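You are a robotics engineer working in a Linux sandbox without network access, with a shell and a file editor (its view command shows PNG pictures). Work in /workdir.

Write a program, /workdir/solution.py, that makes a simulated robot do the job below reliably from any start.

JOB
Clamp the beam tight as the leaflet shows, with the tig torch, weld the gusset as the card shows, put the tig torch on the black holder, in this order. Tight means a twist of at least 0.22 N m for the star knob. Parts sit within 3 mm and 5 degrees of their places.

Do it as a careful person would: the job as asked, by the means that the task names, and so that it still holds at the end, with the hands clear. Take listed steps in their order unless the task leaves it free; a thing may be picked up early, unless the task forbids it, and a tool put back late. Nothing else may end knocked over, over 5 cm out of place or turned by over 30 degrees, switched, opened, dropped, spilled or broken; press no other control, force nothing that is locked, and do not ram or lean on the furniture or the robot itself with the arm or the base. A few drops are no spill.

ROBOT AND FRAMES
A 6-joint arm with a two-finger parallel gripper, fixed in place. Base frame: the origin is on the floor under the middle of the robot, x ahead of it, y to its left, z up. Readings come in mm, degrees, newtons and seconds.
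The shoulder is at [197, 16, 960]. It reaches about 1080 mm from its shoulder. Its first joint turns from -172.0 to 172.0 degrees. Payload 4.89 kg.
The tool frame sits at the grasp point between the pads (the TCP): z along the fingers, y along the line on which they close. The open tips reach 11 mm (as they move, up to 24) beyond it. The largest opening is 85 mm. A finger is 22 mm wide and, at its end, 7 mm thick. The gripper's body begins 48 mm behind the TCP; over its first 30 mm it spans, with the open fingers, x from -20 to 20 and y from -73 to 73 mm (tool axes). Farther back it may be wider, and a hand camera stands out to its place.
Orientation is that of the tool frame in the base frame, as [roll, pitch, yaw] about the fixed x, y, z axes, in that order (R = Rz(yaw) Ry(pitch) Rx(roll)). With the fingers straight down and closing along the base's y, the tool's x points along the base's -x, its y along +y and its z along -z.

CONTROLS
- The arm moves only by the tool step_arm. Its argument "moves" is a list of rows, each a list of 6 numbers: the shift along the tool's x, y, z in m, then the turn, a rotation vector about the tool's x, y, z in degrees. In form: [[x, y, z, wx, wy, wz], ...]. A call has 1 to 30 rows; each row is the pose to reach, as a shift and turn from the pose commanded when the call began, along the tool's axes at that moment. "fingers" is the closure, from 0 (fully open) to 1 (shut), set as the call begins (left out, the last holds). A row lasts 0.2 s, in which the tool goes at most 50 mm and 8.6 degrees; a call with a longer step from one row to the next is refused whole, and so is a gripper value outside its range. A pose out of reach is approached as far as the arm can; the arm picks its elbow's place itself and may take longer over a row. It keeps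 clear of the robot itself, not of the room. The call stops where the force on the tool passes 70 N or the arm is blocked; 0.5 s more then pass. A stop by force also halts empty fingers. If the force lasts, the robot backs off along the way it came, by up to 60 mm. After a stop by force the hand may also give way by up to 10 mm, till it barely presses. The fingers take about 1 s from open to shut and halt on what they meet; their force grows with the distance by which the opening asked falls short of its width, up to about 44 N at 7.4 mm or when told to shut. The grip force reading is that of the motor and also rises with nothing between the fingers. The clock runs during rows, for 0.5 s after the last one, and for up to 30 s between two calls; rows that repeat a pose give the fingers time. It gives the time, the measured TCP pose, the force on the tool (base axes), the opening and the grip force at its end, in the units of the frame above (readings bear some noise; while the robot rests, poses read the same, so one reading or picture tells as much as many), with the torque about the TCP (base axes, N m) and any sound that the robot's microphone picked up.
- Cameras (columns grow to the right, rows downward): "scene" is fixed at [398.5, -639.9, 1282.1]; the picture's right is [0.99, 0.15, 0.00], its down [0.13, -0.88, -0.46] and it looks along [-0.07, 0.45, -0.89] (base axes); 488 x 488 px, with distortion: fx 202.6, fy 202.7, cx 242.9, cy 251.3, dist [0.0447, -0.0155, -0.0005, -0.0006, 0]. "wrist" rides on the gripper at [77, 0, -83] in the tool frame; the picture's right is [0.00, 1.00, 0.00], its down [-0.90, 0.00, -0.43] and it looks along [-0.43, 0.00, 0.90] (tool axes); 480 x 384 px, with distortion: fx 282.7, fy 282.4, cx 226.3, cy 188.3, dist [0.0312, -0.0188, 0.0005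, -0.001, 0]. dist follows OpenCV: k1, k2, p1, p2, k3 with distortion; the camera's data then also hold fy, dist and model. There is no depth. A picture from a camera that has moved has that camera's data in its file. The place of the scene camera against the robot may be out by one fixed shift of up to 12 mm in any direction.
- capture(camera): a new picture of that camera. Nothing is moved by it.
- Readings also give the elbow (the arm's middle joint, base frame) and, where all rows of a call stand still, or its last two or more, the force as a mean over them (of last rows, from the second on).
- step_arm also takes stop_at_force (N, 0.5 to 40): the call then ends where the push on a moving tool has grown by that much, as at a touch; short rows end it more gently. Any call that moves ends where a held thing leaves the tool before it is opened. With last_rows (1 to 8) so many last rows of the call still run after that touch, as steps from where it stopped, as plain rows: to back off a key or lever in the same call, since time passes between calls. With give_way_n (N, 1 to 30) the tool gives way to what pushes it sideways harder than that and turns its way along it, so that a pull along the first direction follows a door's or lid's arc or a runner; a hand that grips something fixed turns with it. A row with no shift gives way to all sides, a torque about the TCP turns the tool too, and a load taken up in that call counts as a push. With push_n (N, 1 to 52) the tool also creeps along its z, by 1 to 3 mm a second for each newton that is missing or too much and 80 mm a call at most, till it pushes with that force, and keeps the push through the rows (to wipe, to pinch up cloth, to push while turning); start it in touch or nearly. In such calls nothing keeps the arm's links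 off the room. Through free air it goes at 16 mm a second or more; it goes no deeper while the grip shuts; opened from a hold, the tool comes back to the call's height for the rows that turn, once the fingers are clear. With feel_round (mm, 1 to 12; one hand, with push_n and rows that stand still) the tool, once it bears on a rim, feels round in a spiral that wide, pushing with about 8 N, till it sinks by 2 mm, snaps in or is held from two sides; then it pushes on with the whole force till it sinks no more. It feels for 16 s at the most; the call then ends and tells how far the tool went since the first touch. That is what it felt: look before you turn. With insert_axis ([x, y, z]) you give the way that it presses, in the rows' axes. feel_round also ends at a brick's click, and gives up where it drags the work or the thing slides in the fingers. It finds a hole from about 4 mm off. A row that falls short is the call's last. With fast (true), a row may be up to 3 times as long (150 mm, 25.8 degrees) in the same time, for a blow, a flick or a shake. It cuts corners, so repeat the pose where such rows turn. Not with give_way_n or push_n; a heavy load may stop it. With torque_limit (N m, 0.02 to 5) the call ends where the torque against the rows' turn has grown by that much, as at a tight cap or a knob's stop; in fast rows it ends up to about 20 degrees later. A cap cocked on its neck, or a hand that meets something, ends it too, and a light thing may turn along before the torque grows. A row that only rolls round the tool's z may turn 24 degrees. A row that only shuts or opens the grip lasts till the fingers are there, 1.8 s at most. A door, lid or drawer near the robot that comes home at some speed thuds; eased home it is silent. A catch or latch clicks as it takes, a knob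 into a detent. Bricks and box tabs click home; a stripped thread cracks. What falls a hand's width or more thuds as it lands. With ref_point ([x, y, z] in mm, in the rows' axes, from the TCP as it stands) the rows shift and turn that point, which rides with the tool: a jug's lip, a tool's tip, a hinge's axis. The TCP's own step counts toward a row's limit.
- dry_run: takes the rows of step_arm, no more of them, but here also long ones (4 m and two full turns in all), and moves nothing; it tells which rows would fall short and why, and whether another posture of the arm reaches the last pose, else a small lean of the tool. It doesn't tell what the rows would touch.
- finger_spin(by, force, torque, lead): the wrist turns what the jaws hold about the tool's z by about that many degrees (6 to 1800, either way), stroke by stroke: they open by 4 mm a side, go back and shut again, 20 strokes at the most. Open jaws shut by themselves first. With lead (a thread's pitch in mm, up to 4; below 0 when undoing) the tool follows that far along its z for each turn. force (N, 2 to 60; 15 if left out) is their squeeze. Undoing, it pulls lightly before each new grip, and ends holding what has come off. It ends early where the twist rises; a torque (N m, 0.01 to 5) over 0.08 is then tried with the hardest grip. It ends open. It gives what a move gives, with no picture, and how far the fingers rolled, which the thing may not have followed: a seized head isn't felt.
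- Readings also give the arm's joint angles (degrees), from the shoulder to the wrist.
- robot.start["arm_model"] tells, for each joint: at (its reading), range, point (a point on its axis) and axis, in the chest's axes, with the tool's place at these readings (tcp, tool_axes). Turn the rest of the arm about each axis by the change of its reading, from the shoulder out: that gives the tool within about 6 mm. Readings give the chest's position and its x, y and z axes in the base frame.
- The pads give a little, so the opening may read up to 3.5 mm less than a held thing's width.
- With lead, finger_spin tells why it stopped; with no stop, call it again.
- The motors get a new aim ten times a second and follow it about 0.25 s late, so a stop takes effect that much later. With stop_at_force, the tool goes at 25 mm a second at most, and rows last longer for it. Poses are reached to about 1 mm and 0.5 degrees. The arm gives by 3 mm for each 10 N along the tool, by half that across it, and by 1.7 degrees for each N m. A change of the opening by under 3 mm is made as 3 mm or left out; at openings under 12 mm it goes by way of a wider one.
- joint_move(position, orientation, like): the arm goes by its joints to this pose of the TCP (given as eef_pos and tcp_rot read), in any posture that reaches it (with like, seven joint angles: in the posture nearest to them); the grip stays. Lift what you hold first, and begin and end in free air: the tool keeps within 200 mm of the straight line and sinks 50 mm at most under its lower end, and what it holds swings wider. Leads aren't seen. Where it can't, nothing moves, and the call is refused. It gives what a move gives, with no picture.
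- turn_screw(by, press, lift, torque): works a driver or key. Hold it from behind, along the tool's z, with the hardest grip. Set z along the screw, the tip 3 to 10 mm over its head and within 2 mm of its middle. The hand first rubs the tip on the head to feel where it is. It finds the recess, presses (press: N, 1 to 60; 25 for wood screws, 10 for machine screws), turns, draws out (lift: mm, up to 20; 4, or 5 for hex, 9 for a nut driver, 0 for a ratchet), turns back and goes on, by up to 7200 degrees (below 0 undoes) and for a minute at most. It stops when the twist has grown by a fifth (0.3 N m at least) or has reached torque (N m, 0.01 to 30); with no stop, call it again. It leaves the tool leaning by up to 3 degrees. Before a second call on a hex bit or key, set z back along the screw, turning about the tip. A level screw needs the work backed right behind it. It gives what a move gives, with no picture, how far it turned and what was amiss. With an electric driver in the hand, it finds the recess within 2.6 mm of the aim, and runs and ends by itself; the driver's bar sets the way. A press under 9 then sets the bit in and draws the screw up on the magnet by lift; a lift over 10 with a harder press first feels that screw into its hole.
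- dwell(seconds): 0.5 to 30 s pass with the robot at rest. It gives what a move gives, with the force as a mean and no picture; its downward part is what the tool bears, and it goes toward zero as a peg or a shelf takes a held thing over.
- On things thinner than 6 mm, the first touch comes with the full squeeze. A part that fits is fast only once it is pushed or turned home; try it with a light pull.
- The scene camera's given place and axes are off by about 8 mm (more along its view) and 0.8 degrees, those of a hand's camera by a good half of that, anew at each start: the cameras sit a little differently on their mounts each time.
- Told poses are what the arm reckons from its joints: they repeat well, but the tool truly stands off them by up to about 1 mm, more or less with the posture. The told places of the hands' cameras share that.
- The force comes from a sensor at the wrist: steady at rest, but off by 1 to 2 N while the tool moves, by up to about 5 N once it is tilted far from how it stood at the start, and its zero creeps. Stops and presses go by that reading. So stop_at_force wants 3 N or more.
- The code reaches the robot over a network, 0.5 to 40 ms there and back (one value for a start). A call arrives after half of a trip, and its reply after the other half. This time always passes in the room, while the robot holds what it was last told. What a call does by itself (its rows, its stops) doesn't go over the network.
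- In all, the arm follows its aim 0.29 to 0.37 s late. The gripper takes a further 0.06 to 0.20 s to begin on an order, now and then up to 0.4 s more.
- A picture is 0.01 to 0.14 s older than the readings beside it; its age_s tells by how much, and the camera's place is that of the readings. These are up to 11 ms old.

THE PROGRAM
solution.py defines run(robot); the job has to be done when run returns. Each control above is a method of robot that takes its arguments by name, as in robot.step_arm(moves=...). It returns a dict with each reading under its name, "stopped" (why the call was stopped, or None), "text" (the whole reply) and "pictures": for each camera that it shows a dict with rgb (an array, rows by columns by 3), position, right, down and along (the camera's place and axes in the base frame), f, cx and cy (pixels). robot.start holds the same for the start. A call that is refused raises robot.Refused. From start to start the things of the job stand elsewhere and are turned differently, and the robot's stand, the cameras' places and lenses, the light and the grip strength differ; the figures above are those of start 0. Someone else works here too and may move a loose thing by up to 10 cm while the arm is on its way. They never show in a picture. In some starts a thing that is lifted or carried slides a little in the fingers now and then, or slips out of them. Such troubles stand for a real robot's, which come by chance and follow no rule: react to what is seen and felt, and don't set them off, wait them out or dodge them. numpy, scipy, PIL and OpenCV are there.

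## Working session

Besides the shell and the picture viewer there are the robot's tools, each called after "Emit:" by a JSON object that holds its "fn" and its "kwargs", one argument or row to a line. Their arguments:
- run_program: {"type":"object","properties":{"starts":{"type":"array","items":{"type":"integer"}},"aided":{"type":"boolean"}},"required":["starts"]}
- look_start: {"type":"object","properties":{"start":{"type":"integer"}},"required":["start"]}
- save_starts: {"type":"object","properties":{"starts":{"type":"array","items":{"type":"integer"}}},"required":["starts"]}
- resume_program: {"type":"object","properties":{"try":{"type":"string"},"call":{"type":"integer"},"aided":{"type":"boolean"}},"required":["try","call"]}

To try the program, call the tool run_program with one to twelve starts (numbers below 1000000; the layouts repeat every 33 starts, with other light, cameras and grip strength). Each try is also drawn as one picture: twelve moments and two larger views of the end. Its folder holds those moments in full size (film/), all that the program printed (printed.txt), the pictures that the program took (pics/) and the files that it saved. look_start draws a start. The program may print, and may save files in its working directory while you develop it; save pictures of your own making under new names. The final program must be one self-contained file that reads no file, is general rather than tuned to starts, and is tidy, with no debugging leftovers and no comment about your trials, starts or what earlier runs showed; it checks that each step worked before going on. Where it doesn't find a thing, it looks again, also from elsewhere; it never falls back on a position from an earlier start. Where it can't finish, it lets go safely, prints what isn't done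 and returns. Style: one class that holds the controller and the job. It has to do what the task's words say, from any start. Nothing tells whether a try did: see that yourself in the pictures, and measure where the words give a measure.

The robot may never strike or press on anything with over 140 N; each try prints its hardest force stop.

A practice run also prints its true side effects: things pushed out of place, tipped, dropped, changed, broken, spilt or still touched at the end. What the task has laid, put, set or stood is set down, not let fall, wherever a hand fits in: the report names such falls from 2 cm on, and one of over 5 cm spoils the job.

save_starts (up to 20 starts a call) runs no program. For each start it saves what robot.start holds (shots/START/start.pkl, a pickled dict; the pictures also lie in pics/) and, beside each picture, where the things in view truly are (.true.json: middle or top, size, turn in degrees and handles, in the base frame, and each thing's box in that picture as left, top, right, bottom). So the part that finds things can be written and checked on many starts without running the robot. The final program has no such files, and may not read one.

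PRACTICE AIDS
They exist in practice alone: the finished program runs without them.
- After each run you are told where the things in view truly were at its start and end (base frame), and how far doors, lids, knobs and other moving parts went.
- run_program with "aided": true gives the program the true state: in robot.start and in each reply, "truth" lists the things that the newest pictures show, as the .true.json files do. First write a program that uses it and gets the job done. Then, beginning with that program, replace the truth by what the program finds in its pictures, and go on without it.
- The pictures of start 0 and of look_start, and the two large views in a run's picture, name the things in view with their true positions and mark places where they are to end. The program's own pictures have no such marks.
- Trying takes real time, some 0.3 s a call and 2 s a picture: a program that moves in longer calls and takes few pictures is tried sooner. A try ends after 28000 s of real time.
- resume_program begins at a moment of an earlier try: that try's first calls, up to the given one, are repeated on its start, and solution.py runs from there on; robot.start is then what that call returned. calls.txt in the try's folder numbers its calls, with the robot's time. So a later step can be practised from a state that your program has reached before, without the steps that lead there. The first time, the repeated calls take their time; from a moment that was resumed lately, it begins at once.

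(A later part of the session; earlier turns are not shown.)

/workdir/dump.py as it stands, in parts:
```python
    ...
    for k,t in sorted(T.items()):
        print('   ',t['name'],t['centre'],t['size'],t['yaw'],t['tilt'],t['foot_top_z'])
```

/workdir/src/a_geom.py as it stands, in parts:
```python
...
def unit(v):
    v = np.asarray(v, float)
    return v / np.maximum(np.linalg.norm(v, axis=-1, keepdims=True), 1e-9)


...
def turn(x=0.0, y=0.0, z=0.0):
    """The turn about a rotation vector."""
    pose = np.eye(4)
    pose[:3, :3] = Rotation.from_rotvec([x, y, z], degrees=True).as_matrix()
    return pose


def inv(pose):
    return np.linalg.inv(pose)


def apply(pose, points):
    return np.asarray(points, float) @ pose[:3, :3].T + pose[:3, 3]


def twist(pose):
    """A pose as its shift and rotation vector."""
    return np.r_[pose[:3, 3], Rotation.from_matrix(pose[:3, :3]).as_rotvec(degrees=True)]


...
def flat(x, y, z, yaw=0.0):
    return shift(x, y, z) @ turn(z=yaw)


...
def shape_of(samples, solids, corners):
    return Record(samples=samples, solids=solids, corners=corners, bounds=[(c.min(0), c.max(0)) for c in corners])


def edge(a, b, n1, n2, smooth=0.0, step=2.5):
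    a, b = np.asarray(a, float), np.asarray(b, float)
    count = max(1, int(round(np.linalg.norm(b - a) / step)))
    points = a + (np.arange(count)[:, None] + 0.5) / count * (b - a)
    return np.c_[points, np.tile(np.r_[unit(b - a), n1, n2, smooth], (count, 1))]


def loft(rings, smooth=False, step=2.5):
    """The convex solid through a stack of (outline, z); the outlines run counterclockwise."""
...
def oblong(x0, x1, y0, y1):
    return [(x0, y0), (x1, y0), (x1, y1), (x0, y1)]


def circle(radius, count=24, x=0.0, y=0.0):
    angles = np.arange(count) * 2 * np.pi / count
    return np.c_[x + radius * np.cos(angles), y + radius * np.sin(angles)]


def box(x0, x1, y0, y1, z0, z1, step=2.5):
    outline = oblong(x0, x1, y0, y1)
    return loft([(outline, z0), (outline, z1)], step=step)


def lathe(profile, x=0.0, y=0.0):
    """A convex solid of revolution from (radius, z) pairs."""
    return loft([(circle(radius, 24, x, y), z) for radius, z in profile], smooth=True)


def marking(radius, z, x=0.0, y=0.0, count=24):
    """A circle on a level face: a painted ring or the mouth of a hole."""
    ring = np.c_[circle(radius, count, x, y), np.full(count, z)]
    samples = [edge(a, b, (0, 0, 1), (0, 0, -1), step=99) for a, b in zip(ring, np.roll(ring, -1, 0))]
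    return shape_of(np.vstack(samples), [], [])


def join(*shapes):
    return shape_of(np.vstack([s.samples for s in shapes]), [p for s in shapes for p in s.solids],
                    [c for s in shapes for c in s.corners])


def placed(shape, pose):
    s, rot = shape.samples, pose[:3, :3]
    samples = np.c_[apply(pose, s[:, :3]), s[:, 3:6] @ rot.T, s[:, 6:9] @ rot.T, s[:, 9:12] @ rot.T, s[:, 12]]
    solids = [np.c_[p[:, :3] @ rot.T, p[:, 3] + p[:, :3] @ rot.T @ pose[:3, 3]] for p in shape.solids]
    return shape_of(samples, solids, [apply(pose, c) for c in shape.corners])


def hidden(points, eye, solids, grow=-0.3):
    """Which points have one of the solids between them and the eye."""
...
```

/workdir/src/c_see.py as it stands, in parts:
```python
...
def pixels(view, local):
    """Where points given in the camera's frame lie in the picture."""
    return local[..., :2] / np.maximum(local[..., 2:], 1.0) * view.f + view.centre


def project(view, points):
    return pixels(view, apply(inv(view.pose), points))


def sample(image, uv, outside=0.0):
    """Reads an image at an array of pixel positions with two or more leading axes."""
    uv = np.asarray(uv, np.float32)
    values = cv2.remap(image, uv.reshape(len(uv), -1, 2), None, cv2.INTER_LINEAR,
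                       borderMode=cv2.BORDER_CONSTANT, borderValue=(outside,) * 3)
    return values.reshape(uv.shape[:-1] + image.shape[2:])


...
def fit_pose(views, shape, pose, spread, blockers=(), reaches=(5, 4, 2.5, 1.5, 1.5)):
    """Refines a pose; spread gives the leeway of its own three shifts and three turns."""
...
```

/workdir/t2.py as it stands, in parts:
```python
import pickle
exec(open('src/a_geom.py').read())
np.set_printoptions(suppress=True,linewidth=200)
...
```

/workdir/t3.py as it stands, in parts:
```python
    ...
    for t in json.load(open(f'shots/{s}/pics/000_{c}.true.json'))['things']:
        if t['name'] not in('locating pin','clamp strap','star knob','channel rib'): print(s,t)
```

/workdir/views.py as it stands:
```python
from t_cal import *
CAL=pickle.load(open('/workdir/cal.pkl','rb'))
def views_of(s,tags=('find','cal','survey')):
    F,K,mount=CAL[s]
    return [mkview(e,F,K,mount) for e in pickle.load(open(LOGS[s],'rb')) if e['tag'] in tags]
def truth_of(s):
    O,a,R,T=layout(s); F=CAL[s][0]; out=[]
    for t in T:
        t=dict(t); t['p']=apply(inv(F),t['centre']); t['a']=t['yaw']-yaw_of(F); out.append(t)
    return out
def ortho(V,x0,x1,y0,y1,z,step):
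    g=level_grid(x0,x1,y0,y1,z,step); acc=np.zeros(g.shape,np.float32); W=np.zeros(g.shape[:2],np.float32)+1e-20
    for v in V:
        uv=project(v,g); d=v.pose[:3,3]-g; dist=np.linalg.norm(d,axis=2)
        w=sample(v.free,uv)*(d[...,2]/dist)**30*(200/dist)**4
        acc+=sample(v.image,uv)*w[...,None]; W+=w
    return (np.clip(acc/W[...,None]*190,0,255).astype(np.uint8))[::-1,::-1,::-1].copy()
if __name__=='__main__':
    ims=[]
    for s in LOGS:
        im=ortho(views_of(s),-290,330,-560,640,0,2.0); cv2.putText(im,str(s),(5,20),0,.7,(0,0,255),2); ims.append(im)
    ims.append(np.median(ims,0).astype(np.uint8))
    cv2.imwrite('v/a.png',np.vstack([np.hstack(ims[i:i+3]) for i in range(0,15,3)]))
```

View /workdir/v/a.png

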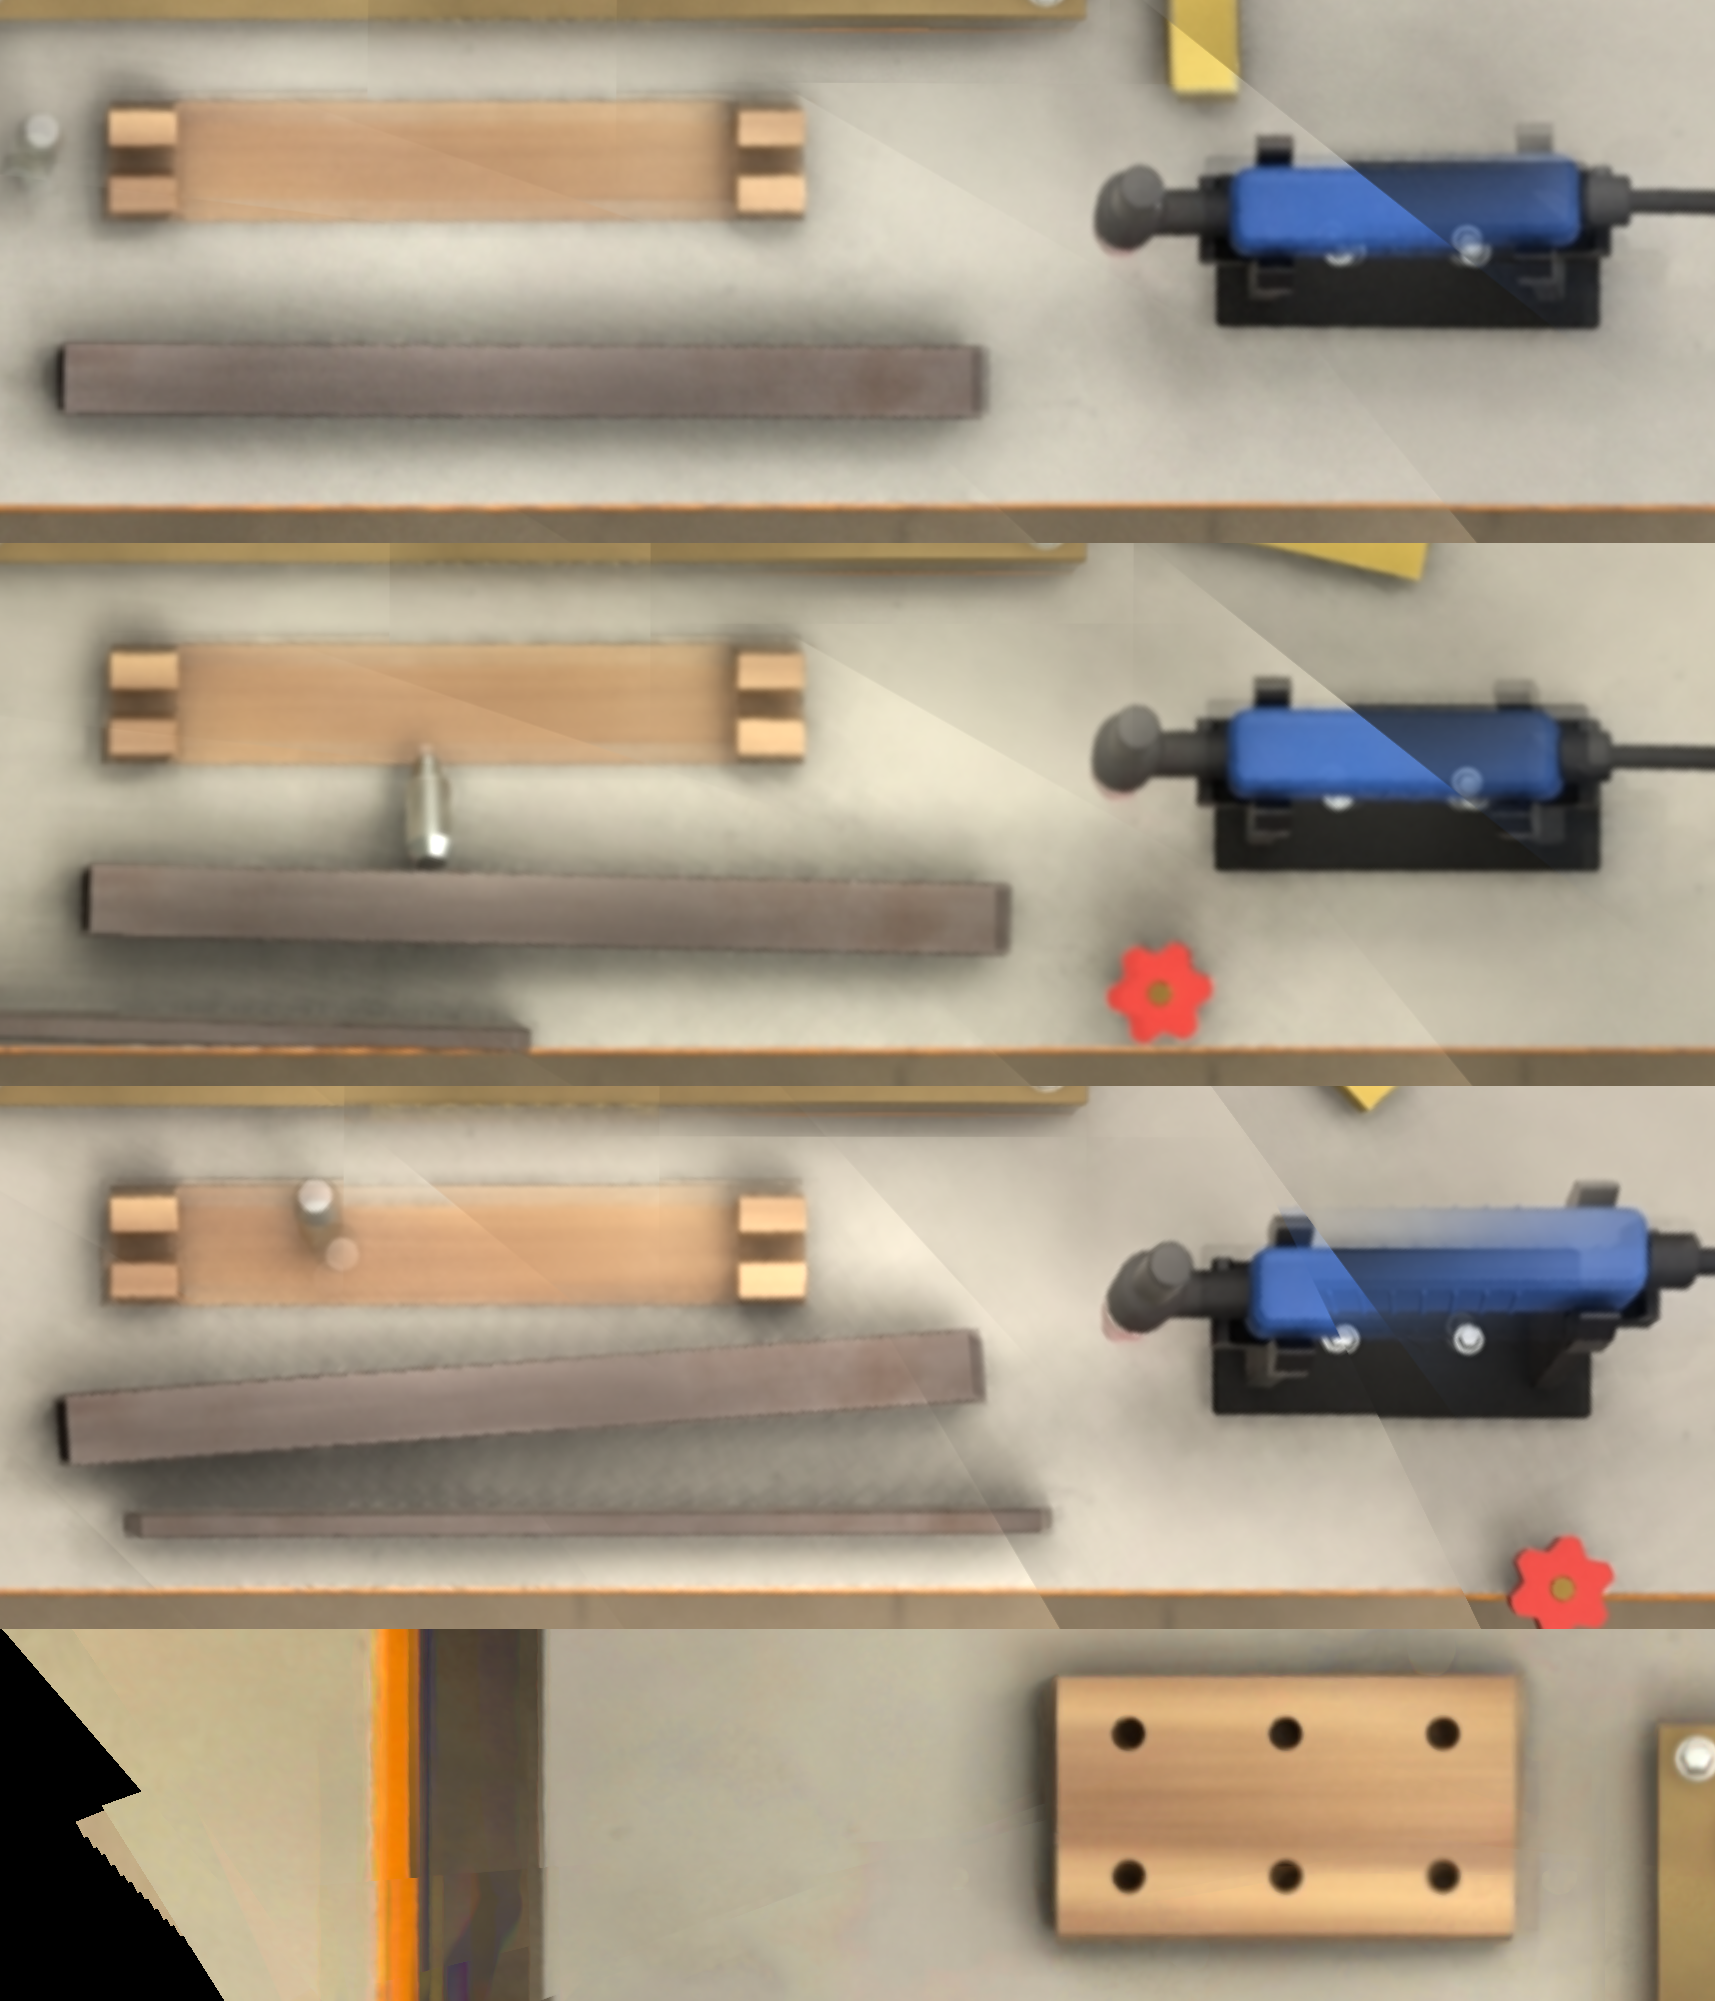

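```bash
cd /workdir && cat > t4.py <<'EOF'
from views import *
def crops(s,name,pick,n,half=32,res=0.16):
    V=views_of(s); t=[t for t in truth_of(s) if t['name']==name and pick(t)][0]; p=t['p']; out=[]
    print(s,name,p,t['a'],t['tilt'],t['size'],t['foot_top_z'])
    sc=[]
    for v in V:
        uv=project(v,p); d=np.linalg.norm(v.pose[:3,3]-p)
        g=project(v,p+np.array([[-25,0,0],[25,0,0],[0,25,0],[0,-25,0],[0,0,0]]))
        if sample(v.free,g[None]).min()>0.5: sc.append((d,len(sc),v))
    for d,_,v in sorted(sc)[:n]:
        z=unit(p-v.pose[:3,3]); x=unit(np.cross(z,[0,0,1.])); y=np.cross(z,x)
        a=np.arange(-half,half,res); G=p+a[None,:,None]*x+a[:,None,None]*y
        im=cv2.remap(v.image,project(v,G).astype(np.float32),None,cv2.INTER_CUBIC)
        im=np.clip(im*190,0,255).astype(np.uint8)[...,::-1].copy()
        cv2.putText(im,f'{d:.0f} el{np.degrees(np.arcsin(-z[2])):.0f}',(3,15),0,.5,(0,0,255),1); out.append(im)
    while len(out)<n: out.append(out[0]*0)
    return np.hstack(out)
R=[crops(11,'locating pin',lambda t:t['tilt']>50,4),crops(24,'locating pin',lambda t:t['tilt']>50,4),crops(10,'star knob',lambda t:True,4),crops(24,'channel rib',lambda t:t['p'][1]<260,4)]
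cv2.imwrite('v/a.png',np.vstack(R))
EOF
python3 t4.py
```

```text
11 locating pin [101.46 125.39 -10.98] 88.99274710308931 90 [16.0, 16.0, 45.0] [738.0, 757.0]
24 locating pin [107.62  73.47 -10.08] -86.96392343997265 90 [16.0, 16.0, 45.0] [737.0, 759.0]
10 star knob [  59.13 -309.18   -5.55] 112.9923839819107 0 [35.0, 35.0, 25.0] [740.0, 765.0]
24 channel rib [ 81.35 232.55  -6.08] 77.03607656002735 0 [25.0, 48.0, 25.0] [740.0, 765.0]
```

View /workdir/v/a.png

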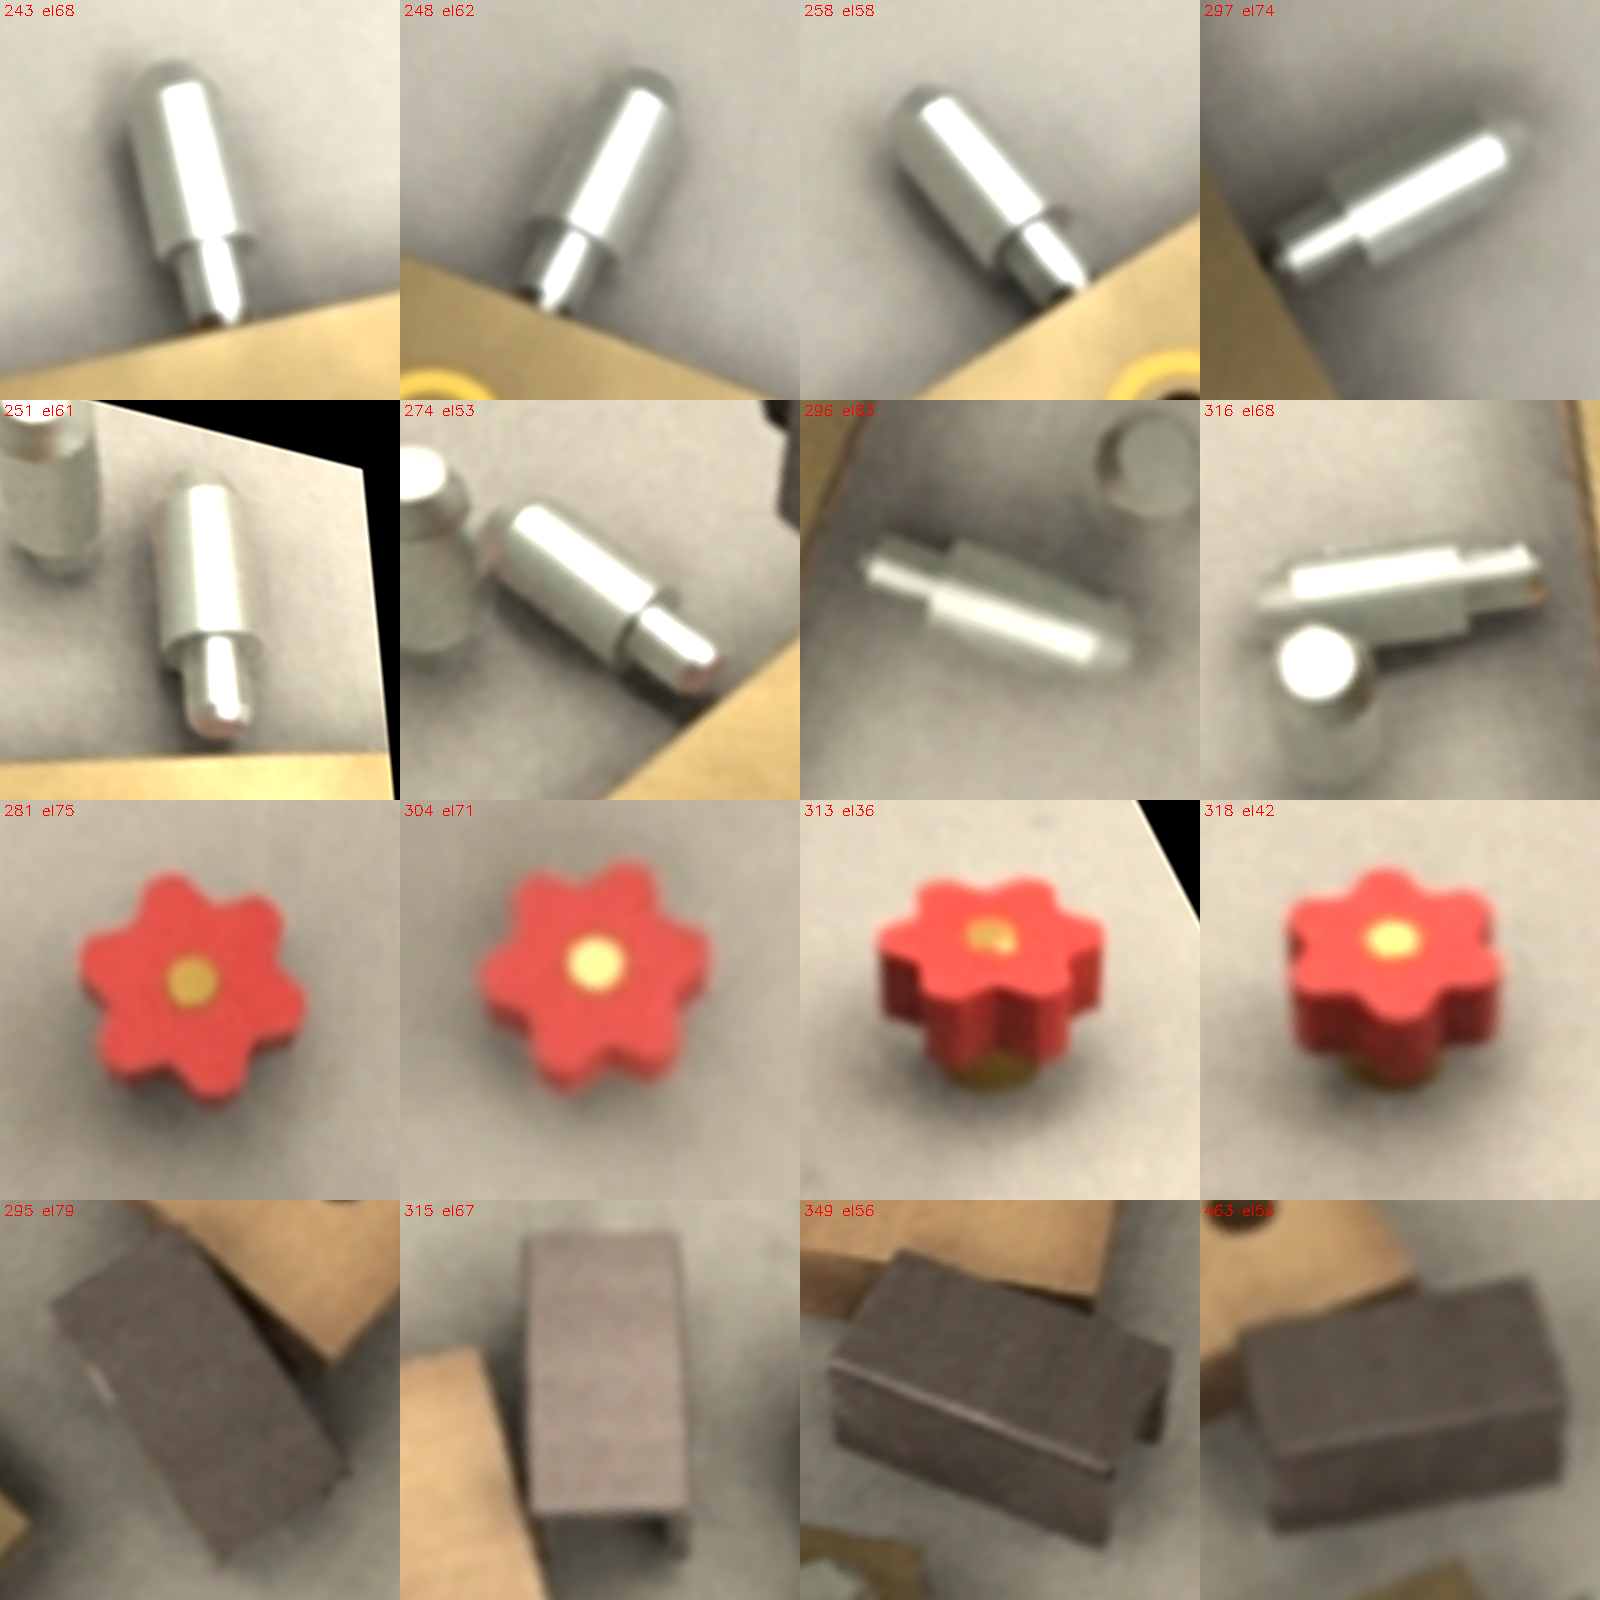

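```bash
cd /workdir && python3 - <<'EOF'
import re
s=open('src/a_geom.py').read()
old=s[s.index('def marking('):s.index('def join(')]
new='''def marking(outline, z):
    """An outline on a level face: a painted ring or the mouth of a hole."""
    ring = np.c_[np.asarray(outline, float), np.full(len(outline), z)]
    samples = [edge(a, b, (0, 0, 1), (0, 0, -1)) for a, b in zip(ring, np.roll(ring, -1, 0))]
    return shape_of(np.vstack(samples), [], [])


def filled(surface, *pieces):
    """A shape with the edges of a surface that isn't convex, and convex pieces as its body."""
    body = join(*pieces)
    return shape_of(surface.samples, body.solids, body.corners)


'''
s=s.replace(old,new)
open('src/a_geom.py','w').write(s)
EOF
cat > src/b2_cell.py <<'EOF'


# ------------------------------------------------------------------------------ the jig and kit

BENCH = -18.0
BENCH_AREA = (-256.0, 230.0, -530.0, 590.0)
HOLES = np.array([(50.5, 130), (50.5, -130), (-29.2, 169), (-29.2, -169), (-50.5, 130), (-50.5, -130)])
MIDDLE, STUD, BLOCK = 8.5, 105.0, 145.0


def mirrored(*shapes):
    """The shapes and their mirror images across the middle of the jig."""
    return join(*shapes, *(placed(s, np.diag([1.0, -1, 1, 1])) for s in shapes))


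JIG = join(box(-76, 76, -200, 200, BENCH, 0), box(59, 76, -125, -100, 0, 10), mirrored(
    lathe([(4, 0), (4, 45)], MIDDLE, STUD), box(-15, 32, BLOCK - 8.5, BLOCK + 8.5, 0, 16), box(-15, 32, 34, 46, 0, 21),
    box(-4, 21, 46, 52, 0, 27.5), box(24.5, 48, 161, 169, 0, 19),
    lathe([(8, 0), (8, 7)], 64, 187), lathe([(8, 0), (8, 7)], -64, 187)))
PIN_RACK = box(2.5, 93.5, 250, 410, BENCH, 1)
BAR_RACK = join(box(-145, -108, -102, 142, BENCH, -16),
                *(box(x, x + 12.5, y, y + 24, BENCH, -2) for x in (-144.5, -121) for y in (-102, 118)))
HOLDER = join(box(-185, -130, -379, -245, BENCH, -12),
              box(-180, -135, -275, -245, BENCH, 66), box(-180, -135, -379, -349, BENCH, 66))
STANDS = join(loft([(oblong(185, 480, 110, 575), BENCH), (oblong(345, 480, 110, 575), 290)], step=99),
              loft([(oblong(215, 480, -185, 110), BENCH), (oblong(345, 480, -185, 110), 230)], step=99),
              box(240, 480, -540, -310, BENCH, 260, step=99))
FURNITURE = [box(*BENCH_AREA, BENCH - 40, BENCH, step=999), JIG, PIN_RACK, BAR_RACK, HOLDER, STANDS]

LENGTHWAYS = turn(x=90)
PIN = join(lathe([(3.5, 0), (5, 2), (5, 14)]), lathe([(8, 14), (8, 39), (5, 45)]))
TUBE = join(box(-12.5, 12.5, -160, 160, 0, 25),
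            *(placed(marking(oblong(-10.5, 10.5, 2, 23), 160), turn(z=a) @ LENGTHWAYS) for a in (0, 180)))
BAR = box(-4, 4, -160, 160, 0, 25)
CHANNEL = [(-12.5, 0), (-9.5, 0), (-9.5, 22), (9.5, 22), (9.5, 0), (12.5, 0), (12.5, 25), (-12.5, 25)]
RIB = filled(placed(loft([(CHANNEL, -24), (CHANNEL, 24)]), LENGTHWAYS),
             box(-12.5, -9.5, -24, 24, 0, 25), box(9.5, 12.5, -24, 24, 0, 25), box(-12.5, 12.5, -24, 24, 22, 25))
GUSSET = join(box(-24, 24, -45, 45, 0, 4), lathe([(9, 4), (9, 26)]), marking(circle(4.5), 26))
STRAP = join(box(-11, 11, -48, 48, 0, 12), marking(circle(5), 12))
STAR = circle(1, 60) * (13.6 + 4.3 * np.abs(np.cos(np.arange(60) * np.pi / 10)) ** 1.3)[:, None]
KNOB = join(lathe([(8.5, 0), (8.5, 11)]), marking(circle(4.3), 25),
            filled(loft([(STAR, 11), (STAR, 25)], smooth=True), loft([(circle(13.4, 12), z) for z in (11, 25)]),
                   *(loft([(circle(4.3, 8, x, y), z) for z in (11, 25)]) for x, y in circle(13.2, 6))))


def handle(point, azimuth, width, bite, cost=0.0):
    """A place to pinch: the closing line's middle and way, and how far the pads should reach below it."""
    return Record(point=np.array(point, float), across=turn(z=azimuth)[:3, 0], width=width, bite=bite, cost=cost)


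def kind(name, shape, turns, handles, places, entry):
    """turns are those about z that leave the part the same; entry is how high it first meets the jig."""
    return Record(name=name, shape=shape, turns=[turn(z=a) for a in range(0, 360, turns)], handles=handles,
                  places=places, entry=entry)


PINS = kind("pin", PIN, 15, [handle((0, 0, z), a, 16, 7, cost) for a in range(0, 180, 15)
                             for z, cost in ((26, 0), (31, 0.6))],
            [flat(x, y, -14) for x, y in HOLES], 14)
TUBES = kind("square tube", TUBE, 180, [handle((0, y, 12.5), 0, 25, 8, abs(y) / 6) for y in (0, 15, -15)],
             [flat(-29, 0, 0)], 31)
BARS = kind("flat bar", BAR, 180, [handle((0, y, 12.5), 0, 8, 8, abs(y) / 6) for y in (0, 15, -15)],
            [flat(37.5, 0, 0)], 31)
RIBS = kind("rib", RIB, 180, [handle((0, y, 18), 0, 25, 7, abs(y) / 8) for y in (0, 10, -10)]
            + [handle((0, 0, 18), 90, 48, 8, 1)], [flat(MIDDLE, y, 0, 90) for y in (BLOCK, -BLOCK)], 25)
GUSSETS = kind("gusset", GUSSET, 180, [handle((0, 0, 17), a, 18, 8, 0.3 * (a % 90 > 0)) for a in range(0, 180, 15)],
               [flat(MIDDLE, 0, 21)], 7)
STRAPS = kind("strap", STRAP, 180, [handle((0, y, 6), 0, 22, 4, abs(y) / 12) for y in (0, 18, -18, 36, -36)],
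              [flat(MIDDLE, y, 25, 90) for y in (STUD, -STUD)], 20)
KNOBS = kind("star knob", KNOB, 60, [handle((0, 0, 19), a, 32, 8) for a in (30, 90, 150)],
             [flat(MIDDLE, y, 37) for y in (STUD, -STUD)], 8)
KIT = PINS, TUBES, BARS, RIBS, GUSSETS, STRAPS, KNOBS
EOF
cat > t5.py <<'EOF'
from views import *
def draw(v,shape,pose,im,scale,off,col=(0,255,0)):
    rel=inv(v.pose)@pose; s=shape.samples; eye=inv(rel)[:3,3]
    a,b=(((eye-s[:,:3])*s[:,k:k+3]).sum(1)>0 for k in(6,9))
    s=s[(a!=b)|(a&b&(s[:,12]==0))]; s=s[~hidden(s[:,:3],eye,shape.solids)]
    for u in (pixels(v,apply(rel,s[:,:3]))-off+0.5)*scale-0.5: cv2.circle(im,tuple(int(k) for k in (u*16).round()),14,col,-1,cv2.LINE_AA,4)
def crop(v,p,half,size=300):
    c=project(v,p); h=int(half*v.f/apply(inv(v.pose),p)[2]); off=np.round(c).astype(int)-h
    im=cv2.getRectSubPix(v.image,(2*h+1,2*h+1),tuple(map(float,off+h))); sc=size/(2*h+1)
    return np.clip(cv2.resize(im,(size,size),interpolation=cv2.INTER_CUBIC)*190,0,255).astype(np.uint8)[...,::-1].copy(),sc,off
NAMES={'locating pin':(PINS,22.5,0),'short square tube':(TUBES,12.5,90),'flat bar':(BARS,12.5,90),'channel rib':(RIBS,12.5,0),'gusset':(GUSSETS,13,90),'clamp strap':(STRAPS,6,0),'star knob':(KNOBS,12.5,0)}
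def tpose(t):
    k,h,a=NAMES[t['name']]; return k,flat(*(t['p']-[0,0,h]),t['a']+a)
if __name__=='__main__':
  s=int(sys.argv[1]); V=views_of(s); rows=[]; seen=set()
  for t in truth_of(s):
    if t['name'] not in NAMES or t['tilt']: continue
    k,P=tpose(t)
    W=sorted([v for v in V if sample(v.free,project(v,t['p'])[None,None])[0,0]>.5 and np.linalg.norm(v.pose[:3,3]-t['p'])<400],key=lambda v:np.linalg.norm(v.pose[:3,3]-t['p']))[:5]
    f=fit_pose(W,k.shape,P,[3,3,1,0,0,0 if k is PINS else 15 if k is KNOBS else 3],reaches=(3,2.5,1.5,1.5))
    print(k.name,len(W),twist(inv(P)@f.pose),round(f.support,2),round(f.seen))
    if k.name not in seen and k not in (TUBES,BARS):
        seen.add(k.name); r=[]
        for v in (W*5)[:5]:
            im,sc,off=crop(v,t['p'],55 if k in(GUSSETS,STRAPS) else 32); draw(v,k.shape,f.pose,im,sc,off); r.append(im)
        rows.append(np.hstack(r))
  cv2.imwrite('v/a.png',np.vstack(rows))
EOF
python3 t5.py 21
```

```text
pin 3 [ 1.2  -1.01  0.23  0.    0.   -0.  ] 0.63 147
pin 5 [ 0.51  1.18 -0.52  0.    0.    0.  ] 0.66 270
pin 4 [-1.58 -0.19  0.61  0.    0.   -0.  ] 0.63 238
pin 5 [-0.82 -1.27 -0.51  0.    0.    0.  ] 0.65 279
pin 5 [ 1.45 -0.15 -0.34  0.    0.   -0.  ] 0.67 279
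pin 3 [-0.62  0.03  0.18  0.    0.    0.  ] 0.63 168
square tube 5 [-0.72 -0.81 -0.31  0.    0.    0.36] 0.64 1029
flat bar 4 [-0.64 -0.06  0.76  0.    0.    0.08] 0.54 1020
rib 5 [ 0.7   0.5  -1.27  0.    0.   -0.33] 0.74 431
rib 4 [ 0.38 -0.69  0.01  0.    0.    0.12] 0.72 287
gusset 5 [-1.4   0.3  -0.25  0.    0.   -0.52] 0.69 835
strap 5 [ 0.14 -0.66 -0.59  0.    0.    0.21] 0.76 612
strap 5 [ 0.78 -1.08 -0.72  0.    0.   -0.5 ] 0.8 665
star knob 5 [ 0.36 -0.62  0.04  0.    0.   -0.33] 0.7 521
star knob 5 [-0.63 -0.17 -0.48  0.    0.    0.89] 0.68 532
```

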